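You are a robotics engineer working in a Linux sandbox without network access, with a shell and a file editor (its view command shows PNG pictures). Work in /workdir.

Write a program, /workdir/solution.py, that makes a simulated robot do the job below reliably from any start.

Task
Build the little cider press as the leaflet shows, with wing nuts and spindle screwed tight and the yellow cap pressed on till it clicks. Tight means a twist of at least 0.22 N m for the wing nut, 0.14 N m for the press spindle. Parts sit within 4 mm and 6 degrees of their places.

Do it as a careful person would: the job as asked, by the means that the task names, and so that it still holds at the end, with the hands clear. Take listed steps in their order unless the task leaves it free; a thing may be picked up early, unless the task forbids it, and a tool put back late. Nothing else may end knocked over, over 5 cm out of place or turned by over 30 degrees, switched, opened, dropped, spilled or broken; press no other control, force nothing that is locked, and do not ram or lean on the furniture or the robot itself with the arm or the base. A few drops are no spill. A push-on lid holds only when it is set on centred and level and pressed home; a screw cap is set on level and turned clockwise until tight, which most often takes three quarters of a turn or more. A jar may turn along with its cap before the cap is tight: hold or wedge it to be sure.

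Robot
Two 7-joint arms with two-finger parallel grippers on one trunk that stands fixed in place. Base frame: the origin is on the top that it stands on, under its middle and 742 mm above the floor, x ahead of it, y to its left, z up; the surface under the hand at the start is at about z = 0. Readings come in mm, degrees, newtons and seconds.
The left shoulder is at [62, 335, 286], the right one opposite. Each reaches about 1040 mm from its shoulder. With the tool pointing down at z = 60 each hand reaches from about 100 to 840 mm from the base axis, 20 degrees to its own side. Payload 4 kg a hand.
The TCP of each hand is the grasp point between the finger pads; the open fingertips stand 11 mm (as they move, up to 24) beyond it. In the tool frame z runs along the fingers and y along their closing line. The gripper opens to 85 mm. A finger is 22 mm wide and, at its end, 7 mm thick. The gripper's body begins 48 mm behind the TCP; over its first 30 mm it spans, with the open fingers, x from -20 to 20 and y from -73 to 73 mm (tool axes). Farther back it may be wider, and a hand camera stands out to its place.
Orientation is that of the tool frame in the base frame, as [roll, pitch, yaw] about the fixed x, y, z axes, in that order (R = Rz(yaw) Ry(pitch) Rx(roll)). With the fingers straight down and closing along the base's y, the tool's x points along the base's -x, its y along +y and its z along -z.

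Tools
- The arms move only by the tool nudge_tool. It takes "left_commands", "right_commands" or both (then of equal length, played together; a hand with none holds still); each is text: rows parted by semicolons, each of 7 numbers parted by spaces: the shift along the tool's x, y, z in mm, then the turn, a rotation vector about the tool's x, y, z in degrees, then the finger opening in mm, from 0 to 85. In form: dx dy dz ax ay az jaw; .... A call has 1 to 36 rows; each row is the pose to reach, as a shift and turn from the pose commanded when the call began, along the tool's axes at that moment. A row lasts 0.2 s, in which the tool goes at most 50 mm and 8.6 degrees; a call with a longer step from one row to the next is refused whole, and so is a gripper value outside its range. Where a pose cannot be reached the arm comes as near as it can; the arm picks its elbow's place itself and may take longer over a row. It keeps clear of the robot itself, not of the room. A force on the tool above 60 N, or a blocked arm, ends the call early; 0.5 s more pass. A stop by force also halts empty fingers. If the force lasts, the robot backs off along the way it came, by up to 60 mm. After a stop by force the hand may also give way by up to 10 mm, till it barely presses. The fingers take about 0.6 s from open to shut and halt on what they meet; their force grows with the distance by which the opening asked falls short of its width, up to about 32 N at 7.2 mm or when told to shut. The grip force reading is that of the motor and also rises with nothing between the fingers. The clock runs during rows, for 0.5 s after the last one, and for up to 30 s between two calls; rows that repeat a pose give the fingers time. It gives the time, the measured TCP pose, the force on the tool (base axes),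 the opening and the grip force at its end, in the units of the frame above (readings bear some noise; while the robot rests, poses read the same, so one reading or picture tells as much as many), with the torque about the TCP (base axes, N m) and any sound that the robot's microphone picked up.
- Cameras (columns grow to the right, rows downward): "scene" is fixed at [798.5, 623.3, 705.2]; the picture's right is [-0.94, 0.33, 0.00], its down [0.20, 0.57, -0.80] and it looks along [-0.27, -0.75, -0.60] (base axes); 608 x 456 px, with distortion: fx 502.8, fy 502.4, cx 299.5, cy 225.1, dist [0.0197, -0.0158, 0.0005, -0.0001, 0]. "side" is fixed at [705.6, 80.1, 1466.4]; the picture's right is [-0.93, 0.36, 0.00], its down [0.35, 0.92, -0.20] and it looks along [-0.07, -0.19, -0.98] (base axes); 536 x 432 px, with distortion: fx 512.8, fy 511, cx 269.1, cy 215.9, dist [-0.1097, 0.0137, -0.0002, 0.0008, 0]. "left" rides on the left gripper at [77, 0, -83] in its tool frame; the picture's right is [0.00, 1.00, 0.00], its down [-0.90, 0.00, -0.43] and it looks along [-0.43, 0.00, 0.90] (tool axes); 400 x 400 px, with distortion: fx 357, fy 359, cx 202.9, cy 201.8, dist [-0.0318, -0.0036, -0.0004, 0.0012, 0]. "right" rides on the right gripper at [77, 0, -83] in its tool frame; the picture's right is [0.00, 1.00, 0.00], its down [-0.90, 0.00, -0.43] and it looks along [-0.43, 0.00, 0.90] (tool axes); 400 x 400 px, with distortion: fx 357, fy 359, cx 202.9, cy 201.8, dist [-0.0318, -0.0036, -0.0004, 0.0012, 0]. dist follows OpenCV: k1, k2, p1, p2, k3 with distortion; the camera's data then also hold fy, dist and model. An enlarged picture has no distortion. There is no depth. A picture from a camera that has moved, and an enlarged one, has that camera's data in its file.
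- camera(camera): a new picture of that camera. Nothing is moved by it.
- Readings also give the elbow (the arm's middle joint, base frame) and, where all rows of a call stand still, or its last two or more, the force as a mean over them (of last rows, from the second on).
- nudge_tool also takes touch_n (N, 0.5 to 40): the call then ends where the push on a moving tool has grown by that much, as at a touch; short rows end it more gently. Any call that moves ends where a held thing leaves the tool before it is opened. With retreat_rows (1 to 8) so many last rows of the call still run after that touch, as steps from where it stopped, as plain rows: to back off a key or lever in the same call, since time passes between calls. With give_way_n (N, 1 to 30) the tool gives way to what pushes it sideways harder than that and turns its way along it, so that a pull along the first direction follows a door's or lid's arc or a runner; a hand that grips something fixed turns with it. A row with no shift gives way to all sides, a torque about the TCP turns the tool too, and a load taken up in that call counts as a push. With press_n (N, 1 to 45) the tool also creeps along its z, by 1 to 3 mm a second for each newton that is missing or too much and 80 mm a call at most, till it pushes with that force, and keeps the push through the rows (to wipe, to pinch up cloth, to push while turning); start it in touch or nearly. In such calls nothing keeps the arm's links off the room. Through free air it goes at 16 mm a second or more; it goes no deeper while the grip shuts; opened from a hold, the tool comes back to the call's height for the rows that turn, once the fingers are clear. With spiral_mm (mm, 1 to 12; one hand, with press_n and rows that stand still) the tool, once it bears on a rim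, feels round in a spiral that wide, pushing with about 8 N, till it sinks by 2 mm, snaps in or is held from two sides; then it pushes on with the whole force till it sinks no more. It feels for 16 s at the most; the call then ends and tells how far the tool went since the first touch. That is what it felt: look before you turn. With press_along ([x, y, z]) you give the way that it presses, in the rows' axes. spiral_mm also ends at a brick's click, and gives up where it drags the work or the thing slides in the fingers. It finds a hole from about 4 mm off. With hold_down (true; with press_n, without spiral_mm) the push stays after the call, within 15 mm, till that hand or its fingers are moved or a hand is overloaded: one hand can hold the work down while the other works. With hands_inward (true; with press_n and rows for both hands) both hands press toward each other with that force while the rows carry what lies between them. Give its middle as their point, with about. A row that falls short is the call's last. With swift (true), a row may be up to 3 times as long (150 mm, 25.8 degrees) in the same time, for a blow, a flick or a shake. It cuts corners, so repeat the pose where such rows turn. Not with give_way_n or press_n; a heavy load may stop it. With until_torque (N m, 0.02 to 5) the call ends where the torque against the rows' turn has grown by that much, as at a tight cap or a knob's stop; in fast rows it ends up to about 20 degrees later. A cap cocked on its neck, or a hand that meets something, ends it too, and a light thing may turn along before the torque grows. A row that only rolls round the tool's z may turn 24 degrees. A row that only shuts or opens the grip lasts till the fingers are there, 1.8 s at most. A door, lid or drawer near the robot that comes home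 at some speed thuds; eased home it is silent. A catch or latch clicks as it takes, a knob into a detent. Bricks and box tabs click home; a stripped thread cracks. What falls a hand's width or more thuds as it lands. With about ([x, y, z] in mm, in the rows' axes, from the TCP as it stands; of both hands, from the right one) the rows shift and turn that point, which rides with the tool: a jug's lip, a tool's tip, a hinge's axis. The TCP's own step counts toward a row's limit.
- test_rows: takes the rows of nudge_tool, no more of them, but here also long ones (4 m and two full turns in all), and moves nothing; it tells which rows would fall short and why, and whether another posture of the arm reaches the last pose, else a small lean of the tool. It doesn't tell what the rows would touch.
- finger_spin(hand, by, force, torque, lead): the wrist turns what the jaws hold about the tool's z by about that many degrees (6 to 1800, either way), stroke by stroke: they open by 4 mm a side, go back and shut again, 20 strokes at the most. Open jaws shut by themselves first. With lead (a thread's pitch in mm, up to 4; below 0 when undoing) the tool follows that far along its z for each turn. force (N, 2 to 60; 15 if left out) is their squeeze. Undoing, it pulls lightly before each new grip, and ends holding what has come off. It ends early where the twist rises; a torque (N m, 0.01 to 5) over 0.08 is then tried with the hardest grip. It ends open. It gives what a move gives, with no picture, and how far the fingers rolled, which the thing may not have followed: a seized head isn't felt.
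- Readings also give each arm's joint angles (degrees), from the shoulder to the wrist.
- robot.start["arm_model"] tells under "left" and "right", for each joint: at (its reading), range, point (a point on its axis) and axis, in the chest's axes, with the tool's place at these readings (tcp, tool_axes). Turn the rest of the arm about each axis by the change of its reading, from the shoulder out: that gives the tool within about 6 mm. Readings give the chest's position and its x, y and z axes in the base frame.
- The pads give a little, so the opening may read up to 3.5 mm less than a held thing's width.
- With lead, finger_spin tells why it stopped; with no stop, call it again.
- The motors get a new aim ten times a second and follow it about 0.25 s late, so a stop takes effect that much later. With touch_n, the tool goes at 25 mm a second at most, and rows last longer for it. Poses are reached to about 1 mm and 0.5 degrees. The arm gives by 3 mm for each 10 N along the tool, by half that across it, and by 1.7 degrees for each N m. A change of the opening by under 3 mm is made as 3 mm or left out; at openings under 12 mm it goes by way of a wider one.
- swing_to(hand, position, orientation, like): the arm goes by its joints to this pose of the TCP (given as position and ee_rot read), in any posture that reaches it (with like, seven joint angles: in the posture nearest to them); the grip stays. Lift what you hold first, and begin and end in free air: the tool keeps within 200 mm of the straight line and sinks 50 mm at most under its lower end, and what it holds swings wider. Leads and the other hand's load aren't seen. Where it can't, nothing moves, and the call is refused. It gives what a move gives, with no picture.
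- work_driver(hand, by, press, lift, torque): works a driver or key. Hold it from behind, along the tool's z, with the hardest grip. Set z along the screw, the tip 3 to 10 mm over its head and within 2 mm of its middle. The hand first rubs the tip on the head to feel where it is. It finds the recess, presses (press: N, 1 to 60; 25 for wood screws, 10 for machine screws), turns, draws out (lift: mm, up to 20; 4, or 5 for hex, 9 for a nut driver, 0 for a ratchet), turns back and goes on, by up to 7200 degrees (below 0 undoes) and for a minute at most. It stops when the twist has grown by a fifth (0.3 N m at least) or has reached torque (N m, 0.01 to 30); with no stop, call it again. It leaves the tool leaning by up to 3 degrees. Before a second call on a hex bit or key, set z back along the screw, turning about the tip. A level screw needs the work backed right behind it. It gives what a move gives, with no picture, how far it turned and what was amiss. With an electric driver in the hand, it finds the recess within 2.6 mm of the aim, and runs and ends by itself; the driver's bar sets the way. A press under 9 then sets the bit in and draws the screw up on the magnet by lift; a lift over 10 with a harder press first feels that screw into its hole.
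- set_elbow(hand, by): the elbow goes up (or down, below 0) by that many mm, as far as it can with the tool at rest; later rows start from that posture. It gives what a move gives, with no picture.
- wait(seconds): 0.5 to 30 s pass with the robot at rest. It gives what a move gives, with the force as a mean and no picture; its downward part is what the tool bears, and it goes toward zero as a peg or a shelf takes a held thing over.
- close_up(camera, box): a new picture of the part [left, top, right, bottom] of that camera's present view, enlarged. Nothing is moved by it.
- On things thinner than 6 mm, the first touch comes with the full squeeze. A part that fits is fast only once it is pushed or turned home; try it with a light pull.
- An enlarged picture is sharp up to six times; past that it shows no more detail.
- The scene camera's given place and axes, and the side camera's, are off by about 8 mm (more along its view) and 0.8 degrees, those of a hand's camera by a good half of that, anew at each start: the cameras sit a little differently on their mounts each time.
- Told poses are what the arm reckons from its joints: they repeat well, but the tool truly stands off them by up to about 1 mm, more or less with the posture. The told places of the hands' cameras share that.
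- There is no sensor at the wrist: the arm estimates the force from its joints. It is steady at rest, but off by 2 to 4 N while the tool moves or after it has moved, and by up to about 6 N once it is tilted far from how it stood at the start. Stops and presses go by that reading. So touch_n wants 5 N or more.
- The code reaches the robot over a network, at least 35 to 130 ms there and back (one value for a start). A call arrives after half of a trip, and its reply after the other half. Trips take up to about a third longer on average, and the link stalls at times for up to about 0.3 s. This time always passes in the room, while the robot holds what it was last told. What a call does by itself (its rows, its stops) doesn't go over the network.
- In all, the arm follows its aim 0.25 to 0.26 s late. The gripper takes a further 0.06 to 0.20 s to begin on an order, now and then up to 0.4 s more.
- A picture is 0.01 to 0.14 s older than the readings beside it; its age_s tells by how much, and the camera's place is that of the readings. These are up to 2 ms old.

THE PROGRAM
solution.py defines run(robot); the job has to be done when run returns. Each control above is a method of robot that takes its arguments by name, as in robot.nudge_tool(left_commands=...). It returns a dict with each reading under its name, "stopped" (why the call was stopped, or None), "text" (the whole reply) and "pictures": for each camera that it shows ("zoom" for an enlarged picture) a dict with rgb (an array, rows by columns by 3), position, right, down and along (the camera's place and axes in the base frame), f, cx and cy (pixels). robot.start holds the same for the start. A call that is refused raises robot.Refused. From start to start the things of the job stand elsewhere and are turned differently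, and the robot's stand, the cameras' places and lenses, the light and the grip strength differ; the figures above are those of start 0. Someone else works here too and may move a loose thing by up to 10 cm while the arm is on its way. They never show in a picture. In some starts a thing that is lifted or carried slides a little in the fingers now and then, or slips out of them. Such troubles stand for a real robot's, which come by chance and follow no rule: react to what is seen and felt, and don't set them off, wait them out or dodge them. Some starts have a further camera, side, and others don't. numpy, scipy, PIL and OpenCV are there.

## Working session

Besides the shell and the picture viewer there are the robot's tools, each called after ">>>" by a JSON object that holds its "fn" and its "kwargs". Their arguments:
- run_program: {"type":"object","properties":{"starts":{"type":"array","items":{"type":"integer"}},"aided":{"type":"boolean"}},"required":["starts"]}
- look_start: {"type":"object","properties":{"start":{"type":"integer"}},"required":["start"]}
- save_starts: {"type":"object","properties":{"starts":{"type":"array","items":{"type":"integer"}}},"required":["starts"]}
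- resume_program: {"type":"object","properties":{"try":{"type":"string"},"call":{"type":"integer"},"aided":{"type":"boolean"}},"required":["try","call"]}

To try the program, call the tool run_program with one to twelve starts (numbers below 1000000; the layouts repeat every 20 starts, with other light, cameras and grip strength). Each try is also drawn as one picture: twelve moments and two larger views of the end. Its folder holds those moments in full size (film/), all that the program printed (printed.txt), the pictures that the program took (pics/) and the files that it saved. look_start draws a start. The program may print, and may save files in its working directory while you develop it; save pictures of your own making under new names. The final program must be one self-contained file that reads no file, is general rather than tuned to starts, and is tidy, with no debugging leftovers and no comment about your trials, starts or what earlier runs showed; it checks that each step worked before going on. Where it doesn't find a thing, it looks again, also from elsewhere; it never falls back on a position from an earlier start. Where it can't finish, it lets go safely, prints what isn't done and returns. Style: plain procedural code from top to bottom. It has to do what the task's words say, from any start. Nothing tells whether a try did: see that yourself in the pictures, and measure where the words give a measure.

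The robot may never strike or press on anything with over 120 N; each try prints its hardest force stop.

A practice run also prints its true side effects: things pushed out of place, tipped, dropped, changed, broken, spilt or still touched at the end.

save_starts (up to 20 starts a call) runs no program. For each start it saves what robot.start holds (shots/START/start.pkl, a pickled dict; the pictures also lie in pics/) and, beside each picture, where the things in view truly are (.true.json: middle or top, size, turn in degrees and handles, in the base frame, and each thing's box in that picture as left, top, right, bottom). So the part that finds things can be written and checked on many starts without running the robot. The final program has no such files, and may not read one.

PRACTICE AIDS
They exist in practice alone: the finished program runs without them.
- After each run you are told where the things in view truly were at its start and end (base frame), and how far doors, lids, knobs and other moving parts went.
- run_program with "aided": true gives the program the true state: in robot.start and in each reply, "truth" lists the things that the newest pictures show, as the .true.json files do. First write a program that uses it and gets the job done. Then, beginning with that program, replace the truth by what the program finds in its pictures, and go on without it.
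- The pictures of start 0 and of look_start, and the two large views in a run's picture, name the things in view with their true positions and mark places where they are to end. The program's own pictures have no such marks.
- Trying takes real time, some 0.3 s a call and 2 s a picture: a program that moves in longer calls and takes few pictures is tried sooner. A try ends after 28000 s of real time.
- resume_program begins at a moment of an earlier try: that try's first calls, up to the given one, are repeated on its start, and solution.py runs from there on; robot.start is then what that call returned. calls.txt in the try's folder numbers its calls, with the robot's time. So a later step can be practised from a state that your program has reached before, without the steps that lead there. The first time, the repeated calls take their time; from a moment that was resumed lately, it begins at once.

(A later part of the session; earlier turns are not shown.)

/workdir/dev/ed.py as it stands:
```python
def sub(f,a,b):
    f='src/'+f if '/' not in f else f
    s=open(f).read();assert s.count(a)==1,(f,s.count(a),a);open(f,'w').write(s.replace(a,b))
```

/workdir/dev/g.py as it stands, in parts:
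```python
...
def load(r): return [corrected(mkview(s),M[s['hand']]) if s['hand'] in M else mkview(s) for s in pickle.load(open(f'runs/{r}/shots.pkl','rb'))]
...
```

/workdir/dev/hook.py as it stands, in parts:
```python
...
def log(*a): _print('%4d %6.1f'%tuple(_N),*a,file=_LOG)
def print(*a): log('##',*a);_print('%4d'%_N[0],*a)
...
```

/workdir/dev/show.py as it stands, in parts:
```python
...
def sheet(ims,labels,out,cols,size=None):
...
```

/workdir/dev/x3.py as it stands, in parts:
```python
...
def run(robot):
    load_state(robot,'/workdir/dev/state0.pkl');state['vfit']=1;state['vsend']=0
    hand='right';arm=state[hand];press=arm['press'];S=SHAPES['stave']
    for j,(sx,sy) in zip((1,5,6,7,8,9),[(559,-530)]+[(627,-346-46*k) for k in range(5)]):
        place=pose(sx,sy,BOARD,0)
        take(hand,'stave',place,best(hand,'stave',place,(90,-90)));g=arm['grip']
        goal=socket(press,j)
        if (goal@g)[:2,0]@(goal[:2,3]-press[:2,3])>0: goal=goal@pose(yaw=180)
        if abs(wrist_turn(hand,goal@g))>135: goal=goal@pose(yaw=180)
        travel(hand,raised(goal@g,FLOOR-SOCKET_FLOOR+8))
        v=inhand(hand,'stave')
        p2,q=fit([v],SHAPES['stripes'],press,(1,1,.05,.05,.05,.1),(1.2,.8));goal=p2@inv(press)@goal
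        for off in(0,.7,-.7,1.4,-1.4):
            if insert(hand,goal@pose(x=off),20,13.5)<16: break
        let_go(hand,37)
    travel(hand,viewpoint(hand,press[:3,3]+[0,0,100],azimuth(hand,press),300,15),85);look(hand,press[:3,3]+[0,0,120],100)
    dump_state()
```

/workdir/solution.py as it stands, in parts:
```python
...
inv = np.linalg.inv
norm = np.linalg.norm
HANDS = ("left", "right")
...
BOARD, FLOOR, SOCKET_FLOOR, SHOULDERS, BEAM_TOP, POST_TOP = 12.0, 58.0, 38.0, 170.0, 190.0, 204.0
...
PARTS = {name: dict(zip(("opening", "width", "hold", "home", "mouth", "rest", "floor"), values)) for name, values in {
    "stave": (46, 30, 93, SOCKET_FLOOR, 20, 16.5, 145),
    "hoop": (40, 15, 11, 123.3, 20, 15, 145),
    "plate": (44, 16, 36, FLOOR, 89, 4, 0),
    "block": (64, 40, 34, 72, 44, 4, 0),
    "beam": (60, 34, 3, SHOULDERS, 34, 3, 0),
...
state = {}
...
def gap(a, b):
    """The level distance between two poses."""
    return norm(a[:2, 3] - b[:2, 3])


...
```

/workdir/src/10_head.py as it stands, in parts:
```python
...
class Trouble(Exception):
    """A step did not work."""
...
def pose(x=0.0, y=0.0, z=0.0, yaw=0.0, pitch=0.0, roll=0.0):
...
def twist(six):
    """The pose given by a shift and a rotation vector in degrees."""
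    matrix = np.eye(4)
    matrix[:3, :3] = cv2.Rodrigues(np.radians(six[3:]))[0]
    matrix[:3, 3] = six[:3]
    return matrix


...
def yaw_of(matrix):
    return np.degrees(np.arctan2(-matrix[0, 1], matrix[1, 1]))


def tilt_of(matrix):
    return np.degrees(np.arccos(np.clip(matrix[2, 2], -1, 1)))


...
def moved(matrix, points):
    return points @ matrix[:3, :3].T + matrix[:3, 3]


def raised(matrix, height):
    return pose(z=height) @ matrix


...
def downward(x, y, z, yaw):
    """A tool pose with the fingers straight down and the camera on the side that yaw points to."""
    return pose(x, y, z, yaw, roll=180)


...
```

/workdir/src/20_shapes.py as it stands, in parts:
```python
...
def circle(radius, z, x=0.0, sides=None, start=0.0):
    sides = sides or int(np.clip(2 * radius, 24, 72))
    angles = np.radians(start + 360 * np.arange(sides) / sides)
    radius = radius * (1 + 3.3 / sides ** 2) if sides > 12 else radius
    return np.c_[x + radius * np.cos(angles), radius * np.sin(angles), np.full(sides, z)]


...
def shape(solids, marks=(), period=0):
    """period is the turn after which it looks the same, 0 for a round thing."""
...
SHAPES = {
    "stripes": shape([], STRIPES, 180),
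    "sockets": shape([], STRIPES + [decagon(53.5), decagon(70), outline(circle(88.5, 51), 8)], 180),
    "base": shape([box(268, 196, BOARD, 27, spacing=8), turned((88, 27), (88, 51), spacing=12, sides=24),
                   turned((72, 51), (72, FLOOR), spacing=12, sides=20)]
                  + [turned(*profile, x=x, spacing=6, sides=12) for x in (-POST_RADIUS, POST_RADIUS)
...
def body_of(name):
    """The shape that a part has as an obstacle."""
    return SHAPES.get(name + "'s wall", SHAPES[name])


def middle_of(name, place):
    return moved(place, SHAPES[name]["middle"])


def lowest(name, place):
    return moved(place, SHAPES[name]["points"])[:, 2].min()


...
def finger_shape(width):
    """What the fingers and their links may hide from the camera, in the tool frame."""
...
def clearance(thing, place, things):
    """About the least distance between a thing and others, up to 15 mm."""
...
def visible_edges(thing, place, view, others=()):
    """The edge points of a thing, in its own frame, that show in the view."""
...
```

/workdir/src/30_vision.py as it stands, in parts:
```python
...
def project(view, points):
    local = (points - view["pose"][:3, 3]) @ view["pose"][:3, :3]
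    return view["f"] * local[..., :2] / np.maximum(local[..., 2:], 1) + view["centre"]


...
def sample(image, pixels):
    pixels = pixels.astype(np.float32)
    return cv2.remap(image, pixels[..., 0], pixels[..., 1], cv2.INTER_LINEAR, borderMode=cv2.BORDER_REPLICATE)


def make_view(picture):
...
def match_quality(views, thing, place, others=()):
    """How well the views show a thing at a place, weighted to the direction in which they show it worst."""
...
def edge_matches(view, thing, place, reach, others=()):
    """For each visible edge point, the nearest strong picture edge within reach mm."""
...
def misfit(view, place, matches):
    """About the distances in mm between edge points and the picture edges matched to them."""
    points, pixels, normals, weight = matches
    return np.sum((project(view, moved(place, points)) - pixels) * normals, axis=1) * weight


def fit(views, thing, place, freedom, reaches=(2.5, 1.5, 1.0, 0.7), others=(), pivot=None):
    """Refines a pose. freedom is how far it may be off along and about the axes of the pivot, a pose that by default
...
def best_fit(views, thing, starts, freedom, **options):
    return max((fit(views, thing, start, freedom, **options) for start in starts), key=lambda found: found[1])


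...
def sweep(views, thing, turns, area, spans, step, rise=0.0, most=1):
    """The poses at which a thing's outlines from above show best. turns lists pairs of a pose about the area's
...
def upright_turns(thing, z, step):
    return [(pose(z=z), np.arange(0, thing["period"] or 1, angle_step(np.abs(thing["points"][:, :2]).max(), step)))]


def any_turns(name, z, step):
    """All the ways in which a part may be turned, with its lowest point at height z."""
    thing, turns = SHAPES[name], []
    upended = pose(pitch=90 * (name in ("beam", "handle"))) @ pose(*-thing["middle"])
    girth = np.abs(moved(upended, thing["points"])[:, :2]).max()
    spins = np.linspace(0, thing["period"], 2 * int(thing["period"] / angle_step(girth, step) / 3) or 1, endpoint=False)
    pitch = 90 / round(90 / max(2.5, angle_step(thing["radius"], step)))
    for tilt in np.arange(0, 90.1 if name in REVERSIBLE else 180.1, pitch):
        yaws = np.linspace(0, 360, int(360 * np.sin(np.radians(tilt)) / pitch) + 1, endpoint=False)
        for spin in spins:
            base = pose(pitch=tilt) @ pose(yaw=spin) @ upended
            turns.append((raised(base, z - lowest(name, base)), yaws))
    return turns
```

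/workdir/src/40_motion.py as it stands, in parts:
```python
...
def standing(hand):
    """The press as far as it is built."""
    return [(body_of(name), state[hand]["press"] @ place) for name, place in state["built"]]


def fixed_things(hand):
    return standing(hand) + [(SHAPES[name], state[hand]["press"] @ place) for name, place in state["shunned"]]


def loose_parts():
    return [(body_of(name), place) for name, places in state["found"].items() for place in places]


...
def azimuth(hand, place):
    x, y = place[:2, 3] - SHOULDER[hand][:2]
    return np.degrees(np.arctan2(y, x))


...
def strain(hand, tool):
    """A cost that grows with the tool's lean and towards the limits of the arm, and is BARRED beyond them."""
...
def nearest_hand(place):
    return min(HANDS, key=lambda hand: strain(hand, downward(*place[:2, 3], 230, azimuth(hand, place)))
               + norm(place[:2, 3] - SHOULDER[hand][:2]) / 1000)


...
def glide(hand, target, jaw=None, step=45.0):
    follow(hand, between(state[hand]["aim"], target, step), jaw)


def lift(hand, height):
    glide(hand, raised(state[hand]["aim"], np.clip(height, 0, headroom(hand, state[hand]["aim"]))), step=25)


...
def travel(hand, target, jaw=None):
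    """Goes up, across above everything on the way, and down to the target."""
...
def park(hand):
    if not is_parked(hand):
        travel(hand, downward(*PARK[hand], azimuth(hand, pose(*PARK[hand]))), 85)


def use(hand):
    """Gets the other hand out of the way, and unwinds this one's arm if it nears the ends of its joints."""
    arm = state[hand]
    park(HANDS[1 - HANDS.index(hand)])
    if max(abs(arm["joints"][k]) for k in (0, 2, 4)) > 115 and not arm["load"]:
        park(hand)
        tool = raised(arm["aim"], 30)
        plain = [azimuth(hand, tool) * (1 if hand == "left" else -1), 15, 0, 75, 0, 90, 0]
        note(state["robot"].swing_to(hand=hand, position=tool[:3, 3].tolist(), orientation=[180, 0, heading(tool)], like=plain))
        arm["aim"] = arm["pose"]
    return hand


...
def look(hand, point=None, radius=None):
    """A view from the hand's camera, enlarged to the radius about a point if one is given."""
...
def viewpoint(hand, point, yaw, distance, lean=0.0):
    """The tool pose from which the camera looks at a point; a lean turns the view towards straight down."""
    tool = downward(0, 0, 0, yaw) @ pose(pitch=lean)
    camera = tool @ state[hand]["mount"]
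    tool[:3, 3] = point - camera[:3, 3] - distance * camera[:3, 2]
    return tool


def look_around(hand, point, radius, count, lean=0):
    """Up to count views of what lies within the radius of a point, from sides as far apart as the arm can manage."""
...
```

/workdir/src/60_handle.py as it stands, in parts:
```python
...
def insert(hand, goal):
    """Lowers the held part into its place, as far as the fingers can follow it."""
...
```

```bash
cd /workdir; python3 - <<'E'
import sys;sys.path.insert(0,'dev')
from ed import sub
sub('40_motion.py','''        tool = raised(arm["aim"], 30)
        plain = [azimuth(hand, tool) * (1 if hand == "left" else -1), 15, 0, 75, 0, 90, 0]
''','''        lift(hand, 60)
        tool = raised(arm["aim"], 10)
        plain = [azimuth(hand, tool) * (1 if hand == "right" else -1), 15, 0, 75, 0, 90, 0]
''')
E
cat > src/50_find.py <<'E'
# ---------------------------------------------------------------- finding the press

def redness(rgb):
    red, green, blue = np.moveaxis(rgb.astype(np.float32) + 12, 2, 0)
    return (red > 1.9 * green) & (green < 1.35 * blue)


def press_guesses():
    """Places where the fixed cameras show something like the press's red base, the likeliest first."""
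    guesses, thing = [], SHAPES["sockets"]
    for name in ("scene", "side"):
        if name in state["robot"].start["pictures"]:
            picture = state["robot"].camera(camera=name)["pictures"][name]
            lens = np.array([[picture["f"], 0, picture["cx"]], [0, picture.get("fy", picture["f"]), picture["cy"]], [0, 0, 1]])
            view = make_view(dict(picture, rgb=cv2.undistort(picture["rgb"], lens, np.array(picture.get("dist", [0] * 5), float))))
            view["slant"] = 4
            for place in sweep([view], thing, upright_turns(thing, 0, 3), pose(450), (450, 450), 3, most=4):
                ring = project(view, moved(place, np.vstack([circle(radius, FLOOR) for radius in (25, 45, 78)])))
                red = sample(redness(view["rgb"]).astype(np.float32), ring[None]).mean()
                guesses.append((match_quality([view], thing, place) + 0.5 * red, place))
    guesses = [place for _, place in sorted(guesses, key=lambda guess: -guess[0])]
    return guesses[:3] + [pose(450, y) for y in (0, -200, 200)]


def sight_press(hand, guess):
    """The press's pose from a look at the guessed place, or None."""
    travel(hand, viewpoint(hand, guess[:3, 3] + [0, 0, FLOOR], azimuth(hand, guess), 370, 15), 85)
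    views, thing = [look(hand)], SHAPES["sockets"]
    starts = sweep(views, thing, upright_turns(thing, 0, 1.5), pose(*guess[:2, 3]), (150, 150), 1.5, most=2)
    place, quality = best_fit(views, thing, starts, (5, 5, 4, 0.5, 0.5, 4), reaches=(4, 3, 2))
    return pose(*place[:2, 3], 0, yaw_of(place) + 180 * (place[:2, 1] @ place[:2, 3] < 0)) if quality > 0.3 else None


def calibrate(hand):
    """Fits the camera's mount and the press's pose, as this arm reckons it, to views of the floor's stripes."""
    arm, views, stripes = state[hand], [], SHAPES["stripes"]
    press = arm["press"]
    floor, middle = press[:3, 3] + [0, 0, FLOOR], azimuth(hand, press)
    for turn, side in ((-90, 1), (-30, -1), (30, 1), (90, -1)):
        travel(hand, downward(*press[:2, 3], 262, middle + turn) @ pose(y=55 * side), 85)
        views.append(look(hand, floor, 75))
    glide(hand, downward(*press[:2, 3], 262, middle + 90))
    for turn in (90, 30, -30, -90):
        glide(hand, downward(*press[:2, 3], 170, middle + turn))
        views.append(look(hand, floor, 65))
    lift(hand, 90)
    spread = np.array([4, 4, 4, 0.5, 0.5, 0.5, 20, 20, 10])

    def placed(values):
        values = values * spread
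        return arm["told mount"] @ twist(values[:6]), press @ pose(values[6], values[7], 0, values[8])

    def errors(values):
        mount, place = placed(values)
        return np.concatenate([misfit(dict(view, pose=view["tool"] @ mount), place, found) / 0.3
                               for view, found in zip(views, matches)] + [values])

    matches = []
    for view in views:
        rough = sweep([view], SHAPES["sockets"], [(np.eye(4), np.arange(-3, 3.1, 1))], press, (14, 14), 0.7)[0]
        matches.append(edge_matches(view, stripes, fit([view], stripes, rough, (2, 2, 5, 0.5, 0.5, 1), (1.2, 0.8))[0], 0.6))
    values = np.zeros(9)
    for _ in range(3):
        values = least_squares(errors, values, loss="soft_l1").x
        arm["mount"], arm["press"] = placed(values)
        for view in views:
            view["pose"] = view["tool"] @ arm["mount"]
        matches = [edge_matches(view, stripes, arm["press"], 0.7) for view in views]
    return match_quality(views, stripes, arm["press"]) > 0.5


def find_press():
    for hand in HANDS:
        park(hand)
    for guess in press_guesses():
        first = use(nearest_hand(guess))
        second = HANDS[1 - HANDS.index(first)]
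        state[first]["press"] = sight_press(first, guess)
        if state[first]["press"] is not None:
            state.update(built=[("base", np.eye(4))], headway=BOARD + SHAPES["stave"]["height"],
                         shunned=[("table", np.eye(4))] + [("leaflet's space", pose(x)) for x in (-250, 250)])
            if calibrate(first):
                state[second]["press"] = state[first]["press"]
                if calibrate(use(second)) or calibrate(second):
                    return
            state.update(built=[], shunned=[], headway=LEAFLET_TOP)
    raise Trouble("the press's base was not found")


# ---------------------------------------------------------------- finding the parts

def stand_under(name, place):
    """What holds such a part upright on the board, as a list of things."""
    return [(SHAPES[name + "'s stand"], place)] if name + "'s stand" in SHAPES and tilt_of(place) < 8 else []


def is_possible(name, place):
    """Whether a part could lie so: resting on something, and not inside anything."""
    things = fixed_things("left") + loose_parts() + (state["stands"] if tilt_of(place) > 8 else [])
    room = clearance(body_of(name), place, things)
    return room > -4.5 and (room < 6 or lowest(name, place) < 35)


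def spot(views, name, turns, area, spans, step, rise=0.0):
    """Places in an area where the views show such a part, the clearest first, each with its quality."""
    thing, others, fits = SHAPES[name], standing("left") + loose_parts(), []
    freedom = (3, 3, 3, 6, 6, 6) if rise else (3, 3, 0.1, 0.1, 0.1, 6)
    for place in sweep(views, thing, turns, area, spans, step, rise, most=20 + 6 * PARTS[name]["count"]):
        if clearance(body_of(name), place, fixed_things("left")) > -10:
            fits.append(fit(views, thing, place, freedom, (3, 2), others + stand_under(name, place)))
    return sorted(fits, key=lambda found: -found[1])


def upright(name, place):
    """The place made exactly level and set on the board, if it is nearly so."""
    if name in REVERSIBLE and tilt_of(place) > 90:
        place = upended(name, place)
    if tilt_of(place) < 4:
        x, y, z = middle_of(name, place) - SHAPES[name]["middle"]
        place = pose(x, y, BOARD if abs(z - BOARD) < 3.5 else z, yaw_of(place))
    return place


def list_parts(views):
    """Notes where views of the whole board show the parts, the large ones first."""
    area = state["left"]["press"] @ pose(y=60)
    for name in sorted(PARTS, key=lambda name: -SHAPES[name]["radius"]):
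        step, places = 2.5 if name == "beam" else 1.5, []
        fits = spot(views, name, upright_turns(SHAPES[name], BOARD, step), area, (480, 210), step)
        state["found"][name] = places
        for place, quality in fits:
            if quality > max(0.2, 0.5 * fits[0][1]) and len(places) < PARTS[name]["count"] and is_possible(name, place):
                places.append(upright(name, place))
                state["stands"] += stand_under(name, places[-1])


def survey():
    """Looks over the board on both sides of the press. The leaflet stands behind the side that is free of staves."""
    press, views = state["left"]["press"], []
    stations = [press @ pose(along, 60, BOARD) for along in (-340, -120, 120, 340)]
    for hand in sorted(HANDS, key=is_parked):
        for station in (station for station in stations if nearest_hand(station) == hand):
            for turn in (-30, 30):
                tool = viewpoint(hand, station[:3, 3], azimuth(hand, station) + turn, 430, 15)
                if strain(hand, tool) < BARRED:
                    travel(use(hand), tool, 85)
                    views.append(look(hand))
    list_parts(views)
    side = np.sign(sum((inv(press) @ place)[0, 3] for place in state["found"]["stave"]))
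    state["shunned"] = [(name, place) for name, place in state["shunned"] if place[0, 3] * side <= 0]


def pin_down(views, name, guess):
    """The pose and quality of a part, turned any way, in close views of where it seems to be."""
    thing, others = SHAPES[name], standing("left") + loose_parts() + stand_under(name, guess)
    step = np.clip(thing["radius"] / 16, 1.0, 2.5)
    turns = any_turns(name, lowest(name, guess) - 6, step) if thing["radius"] < 60 else []
    starts = [guess] + (sweep(views, thing, turns, pose(*middle_of(name, guess)[:2]), (12, 12), step, 12, most=4) if turns else [])
    return best_fit(views, thing, starts, (3, 3, 3, 5, 5, 5), others=others)


def search(name, point):
    """Looks round a point for a part that is upright on the board, or else lies any way. Gives its pose or None."""
    thing, hand = SHAPES[name], use(nearest_hand(pose(*point)))
    area, spans = pose(*point[:2]), (135, 135)
    high = gap(area, state[hand]["press"]) < 160
    views = look_around(hand, np.r_[point[:2], 70 if high else 25], 175, 4, 6)
    step = np.clip(thing["radius"] / 16, 1.5, 2.5)
    for turns, rise in ((upright_turns(thing, BOARD, step), 0), (any_turns(name, 0, step), 215 if high else 45)) if views else ():
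        fits = [place for place, quality in spot(views, name, turns, area, spans, step, rise) if quality > 0.25 and is_possible(name, place)]
        for guess in fits[:3 if rise else 1]:
            close = look_around(hand, middle_of(name, guess), thing["radius"] + 15, 3, 6)
            place, quality = pin_down(close, name, guess) if close else (guess, 0)
            if quality > 0.5 and is_possible(name, place):
                return upright(name, place)
    return None


def whereabouts(name):
    """The next place to try for a part: by its trail, from the survey, or from a search of the whole board."""
    press, point = state["left"]["press"], state["trail"]
    state["trail"] = None
    if point is not None:
        state["lost at"] = point
        place = search(name, point)
        if place is not None:
            return place
    if state["found"][name]:
        return state["found"][name].pop(0)
    points = moved(press, np.array([[x, y, BOARD] for x in range(-400, 401, 200) for y in (-40, 150)]))
    for point in sorted(points, key=lambda point: norm(point - state.get("lost at", press[:3, 3]))):
        place = search(name, point)
        if place is not None:
            return place
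    return None


def inspect(hand, name, guess):
    """The exact pose of a part from a close look at where it should be, or None."""
    thing, middle = SHAPES[name], middle_of(name, guess)
    views, area = [look(hand, middle, thing["radius"] + 12)], pose(*middle[:2])
    yaws = np.arange(-30, 31, 5) if thing["period"] or tilt_of(guess) > 8 else [0]
    starts = [guess] + sweep(views, thing, [(inv(area) @ guess, yaws)], area, (14, 14), 0.7, most=2)
    others = standing(hand) + loose_parts() + stand_under(name, guess)
    place, quality = best_fit(views, thing, starts, (3, 3, 0.1, 0.1, 0.1, 4 if len(yaws) > 1 else 0), others=others)
    return place if quality > 0.45 else None
E
python3 - <<'E'
import sys;sys.path.insert(0,'/workdir/dev')
from ed import sub
sub('20_shapes.py','''def lowest(name''','''def upended(name, place):
    return place @ pose(z=SHAPES[name]["height"], roll=180)


def lowest(name''')
sub('30_vision.py','''    upended = pose(pitch=90 * (name in ("beam", "handle"))) @ pose(*-thing["middle"])
    girth = np.abs(moved(upended, thing["points"])[:, :2]).max()''','''    on_end = pose(pitch=90 * (name in ("beam", "handle"))) @ pose(*-thing["middle"])
    girth = np.abs(moved(on_end, thing["points"])[:, :2]).max()''')
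sub('30_vision.py','pose(yaw=spin) @ upended','pose(yaw=spin) @ on_end')
E
cat > dev/ld.py <<'E'
import pickle,sys,glob,numpy as np,time,re
exec('\n'.join(open(f).read() for f in sorted(glob.glob('src/*.py'))))
from show import sheet
np.set_printoptions(suppress=True,precision=2,linewidth=200)
def P6(m): return None if m is None else np.r_[m[:3,3],Rotation.from_matrix(m[:3,:3]).as_euler('xyz',degrees=True)[::-1]].round(2)
def rd(p):
    out=[]
    with open(p,'rb') as f:
        while 1:
            try: out.append(pickle.load(f))
            except EOFError: return out
def rdir(n):
    n=str(n).split('_');return sorted(glob.glob(f'runs/{int(n[0]):03d}_start'+(n[1] if n[1:] else '*')))[0]
def views(n):
    V=rd(rdir(n)+'/views.pkl')
    for v in V:
        v['image']=60*np.log(cv2.GaussianBlur(v['rgb'].astype(np.float32),(0,0),.8)+40);v['fingers']=[(finger_shape(v['width']),v['tool'])];v['slant']=1.1
    return V
def draw(v,thing,P,im=None,col=(0,255,255),k=1,others=()):
    if im is None: im=cv2.resize(v['rgb'],None,fx=k,fy=k,interpolation=cv2.INTER_CUBIC)
    E=visible_edges(thing,P,v,others)
    for p in project(v,moved(P,E[:,:3])): cv2.circle(im,tuple(np.round(((p+.5)*k-.5)*16).astype(int).tolist()),12,col,-1,cv2.LINE_AA,4)
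    return im
def setup(n):
    "state as after find_press, from an old run"
    st=pickle.load(open(rdir(n)+'/state.pkl','rb'))
    state.clear();state.update(built=[("base",np.eye(4))],shunned=[("table",np.eye(4))]+[("leaflet's space",pose(x)) for x in(-250,250)],found={},stands=[],trail=None,headway=117.,sounds='')
    for h in HANDS:
        a=st[h];p=a['press']
        if p[:2,1]@p[:2,3]<0: a['press']=p@pose(yaw=180)
        a['load']=None;state[h]=a
    return st
# board arrangement in the press frame
TRUE={'hoop':[(290,-25)],'plate':[(-230,-45)],'block':[(-365,-60)],'beam':[(0,160)],'handle':[(-260,60)],'spindle':[(-200,150)],'nut':[(-275,150),(-350,150)],'cap':[(-390,60)],'stave':[(201+46*k,y) for k in range(5) for y in(104,172)]}
E
cat > dev/t4.py <<'E'
from ld import *
for n in sys.argv[1:]:
    setup(n);V=views(n);S=[v for v in V if v.get('by')=='survey'][:8] or V[17:25]
    t=time.time();_spot=spot;P=state['left']['press']
    def spot(views,name,*a):
        t=time.time();r=_spot(views,name,*a);T=np.array(TRUE[name])
        s=''
        for p,q in r[:PARTS[name]['count']+4]:
            d=norm(T-(inv(P)@p)[:2,3],axis=1).min();s+=' %.2f%s'%(q,'' if d<5 else '(X%s)'%('' if is_possible(name,p) else 'i'))
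        print('  ',name,s,'%.0fs'%(time.time()-t));return r
    list_parts(S);spot=_spot
    bad=[(k,(inv(P)@p)[:2,3].round()) for k,ps in state['found'].items() for p in ps if norm(np.array(TRUE[k])-(inv(P)@p)[:2,3],axis=1).min()>5]
    print(n,len(S),'found',sum(map(len,state['found'].values())),'bad',bad,'%.0fs'%(time.time()-t),flush=True)
E
echo > src/60_handle.py; echo > src/70_steps.py
(python3 dev/t4.py 20_1 > /tmp/a.txt 2>&1 &  python3 dev/t4.py 20_6 > /tmp/b.txt 2>&1; wait; cat /tmp/a.txt /tmp/b.txt)
```

```text
20_1 8 found 18 bad [] 15s
20_6 8 found 15 bad [] 14s
```

```bash
cd /workdir; cat > dev/t4.py <<'E'
from ld import *
import ld
_spot=spot
def spot2(views,name,*a):
    t=time.time();r=_spot(views,name,*a);T=np.array(TRUE[name])
    s=''
    for p,q in r[:PARTS[name]['count']+3]:
        d=norm(T-(inv(P)@p)[:2,3],axis=1).min();s+=' %.2f%s'%(q,('' if is_possible(name,p) else 'i') if d<5 else '(X%s)'%('' if is_possible(name,p) else 'i'))
    print(name,s,end=' | ');return r
ld.spot=spot2
for n in sys.argv[1:]:
    setup(n);V=views(n);S=[v for v in V if v.get('by')=='survey'][:8] or V[17:25]
    t=time.time();P=state['left']['press']
    list_parts(S)
    bad=[(k,(inv(P)@p)[:2,3].round()) for k,ps in state['found'].items() for p in ps if norm(np.array(TRUE[k])-(inv(P)@p)[:2,3],axis=1).min()>5]
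    print('\n  ==',n,len(S),'found',sum(map(len,state['found'].values())),'bad',bad,'%.0fs'%(time.time()-t),flush=True)
E
(python3 dev/t4.py 20_1 20_2 20_3 20_4 > /tmp/a.txt 2>&1 &  python3 dev/t4.py 20_6 20_7 19_0 19_5 > /tmp/b.txt 2>&1; wait; cat /tmp/a.txt /tmp/b.txt)
```

```text
beam  0.95 0.44(X) 0.37(X) 0.24(X) | hoop  1.01 0.32(X) 0.30(X) 0.25(Xi) | handle  0.48 0.25(X) 0.21(Xi) 0.18(Xi) | plate  0.67 0.23(X) 0.18(X) 0.14(X) | stave  0.49 0.48 0.46 0.44 0.44 0.42 0.41 0.38 0.31 0.30 0.28(X) 0.25(X) 0.22(X) | spindle  0.38 0.25(Xi) 0.24(Xi) 0.22(Xi) | block  0.90 0.29(Xi) 0.28(Xi) 0.27(Xi) | nut  0.26 0.16 0.15(Xi) 0.14(Xi) 0.12(X) | cap  0.84 0.47(Xi) 0.41(X) 0.35(Xi) | 
  == 20_1 8 found 18 bad [] 16s
beam  0.90 0.38(X) 0.34(X) 0.25(X) | hoop  0.82 0.32(X) 0.29(Xi) 0.28(X) | handle  0.52 0.19(X) 0.19(X) 0.18(Xi) | plate  0.56 0.24(X) 0.18(X) 0.15(X) | stave  0.44 0.43 0.43 0.40 0.39 0.34 0.28(X) 0.28(X) 0.27 0.27(X) 0.25(X) 0.24(X) 0.23(X) | spindle  0.47 0.23(Xi) 0.18(Xi) 0.17(X) | block  0.92 0.30(Xi) 0.29(Xi) 0.29(Xi) | nut  0.30 0.25 0.16(Xi) 0.12(X) 0.11(X) | cap  0.72 0.45(Xi) 0.41(Xi) 0.40(Xi) | 
  == 20_2 8 found 19 bad [('stave', array([362., 182.])), ('stave', array([258., 112.])), ('stave', array([212., 108.]))] 16s
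beam  0.90 0.37(X) 0.37(X) 0.23(X) | hoop  0.97 0.28(X) 0.27(X) 0.26(X) | handle  0.58 0.18(X) 0.18(X) 0.17(X) | plate  0.59 0.20(X) 0.14(X) 0.14(X) | stave  0.60 0.55 0.52 0.51 0.50 0.47 0.44 0.36(X) 0.27(X) 0.26(X) 0.23(X) 0.19(X) 0.18(X) | spindle  0.24 0.24(X) 0.23(Xi) 0.17(X) | block  0.90 0.26(X) 0.25(Xi) 0.24(Xi) | nut  0.37 0.27 0.17(X) 0.13(Xi) 0.10(X) | cap  0.83 0.57(Xi) 0.39(Xi) 0.35(Xi) | 
  == 20_3 8 found 17 bad [('stave', array([314., 172.]))] 15s
beam  0.89 0.37(X) 0.37(X) 0.24(X) | hoop  1.00 0.31(X) 0.30(X) 0.28(X) | handle  0.57 0.19(X) 0.17(X) 0.16(X) | plate  0.65 0.19(X) 0.16(X) 0.16(X) | stave  0.58 0.52 0.51 0.50 0.46 0.41 0.35 0.26(X) 0.26 0.25(X) 0.22(X) 0.21(X) 0.18(X) | spindle  0.44 0.20(X) 0.20(X) 0.17(Xi) | block  0.92 0.28(X) 0.26(Xi) 0.25(Xi) | nut  0.29 0.23 0.15(X) 0.12(X) 0.11(X) | cap  0.79 0.52(Xi) 0.40(Xi) 0.35(X) | 
  == 20_4 8 found 16 bad [] 14s
beam  0.99 0.41(X) 0.39(X) 0.24(X) | hoop  1.01 0.27(X) 0.27(X) 0.27(X) | handle  0.57 0.21(X) 0.20(X) 0.20(X) | plate  0.64 0.25(X) 0.19(X) 0.17(X) | stave  0.61 0.58 0.55 0.53 0.51 0.43 0.27(X) 0.27(X) 0.27(X) 0.25(X) 0.24(X) 0.21(X) 0.20(X) | spindle  0.41 0.24(X) 0.21(Xi) 0.15(X) | block  0.87 0.25(Xi) 0.23(Xi) 0.22(Xi) | nut  0.27 0.27 0.16(Xi) 0.11(X) 0.07(Xi) | cap  0.83 0.53(Xi) 0.43(Xi) 0.35(Xi) | 
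  == 20_6 8 found 15 bad [] 16s
beam  0.94 0.43(X) 0.38(X) 0.24(X) | hoop  1.01 0.34(X) 0.33(X) 0.28(X) | handle  0.42 0.22(X) 0.18(X) 0.18(X) | plate  0.64 0.26(X) 0.17(X) 0.14(X) | stave  0.51 0.50 0.46 0.43 0.42 0.40 0.31 0.30 0.28(X) 0.27(X) 0.27(X) 0.27(X) 0.24 | spindle  0.38 0.25(Xi) 0.21(Xi) 0.21(Xi) | block  0.85 0.36(Xi) 0.35(Xi) 0.32(Xi) | nut  0.16 0.16(Xi) 0.15 0.12(X) 0.12(X) | cap  0.78 0.45(X) 0.41(X) 0.37(X) | 
  == 20_7 8 found 17 bad [('stave', array([259., 165.])), ('stave', array([260., 110.]))] 17s
Traceback (most recent call last):
  File "/workdir/dev/t4.py", line 12, in <module>
    setup(n);V=views(n);S=[v for v in V if v.get('by')=='survey'][:8] or V[17:25]
    ~~~~~^^^
  File "/workdir/dev/ld.py", line 26, in setup
    st=pickle.load(open(rdir(n)+'/state.pkl','rb'))
                   ~~~~^^^^^^^^^^^^^^^^^^^^^^^^^^^
FileNotFoundError: [Errno 2] No such file or directory: 'runs/019_start0/state.pkl'
```

```bash
cd /workdir; python3 - <<'E'
import sys;sys.path.insert(0,'dev')
from ld import *
V=views('20_6');print([(v['n'],v['by'],v['rgb'].shape[0],round(v['f'])) for v in V[15:40]])
V2=views('20_2')
sheet([v['rgb'] for v in V[17:25]+V2[17:25]],[str(i) for i in range(16)],'dev/m.png',4,400)
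E
```

```text
[(15, 'calibrate', 400, 644), (16, 'calibrate', 400, 644), (17, 'survey', 400, 349), (18, 'survey', 400, 349), (19, 'survey', 400, 349), (20, 'survey', 400, 349), (21, 'survey', 400, 349), (22, 'survey', 400, 349), (23, 'survey', 400, 349), (24, 'survey', 400, 349), (25, 'inspect', 400, 644), (26, 'measure_hold', 400, 486), (27, 'locate', 400, 613), (28, 'inspect', 400, 640), (29, 'measure_hold', 400, 485), (30, 'locate', 400, 608), (31, 'inspect', 400, 641), (32, 'survey', 400, 349), (33, 'survey', 400, 349), (34, 'survey', 400, 349), (35, 'survey', 400, 349), (36, 'survey', 400, 349), (37, 'survey', 400, 349), (38, 'survey', 400, 349), (39, 'survey', 400, 349)]
```

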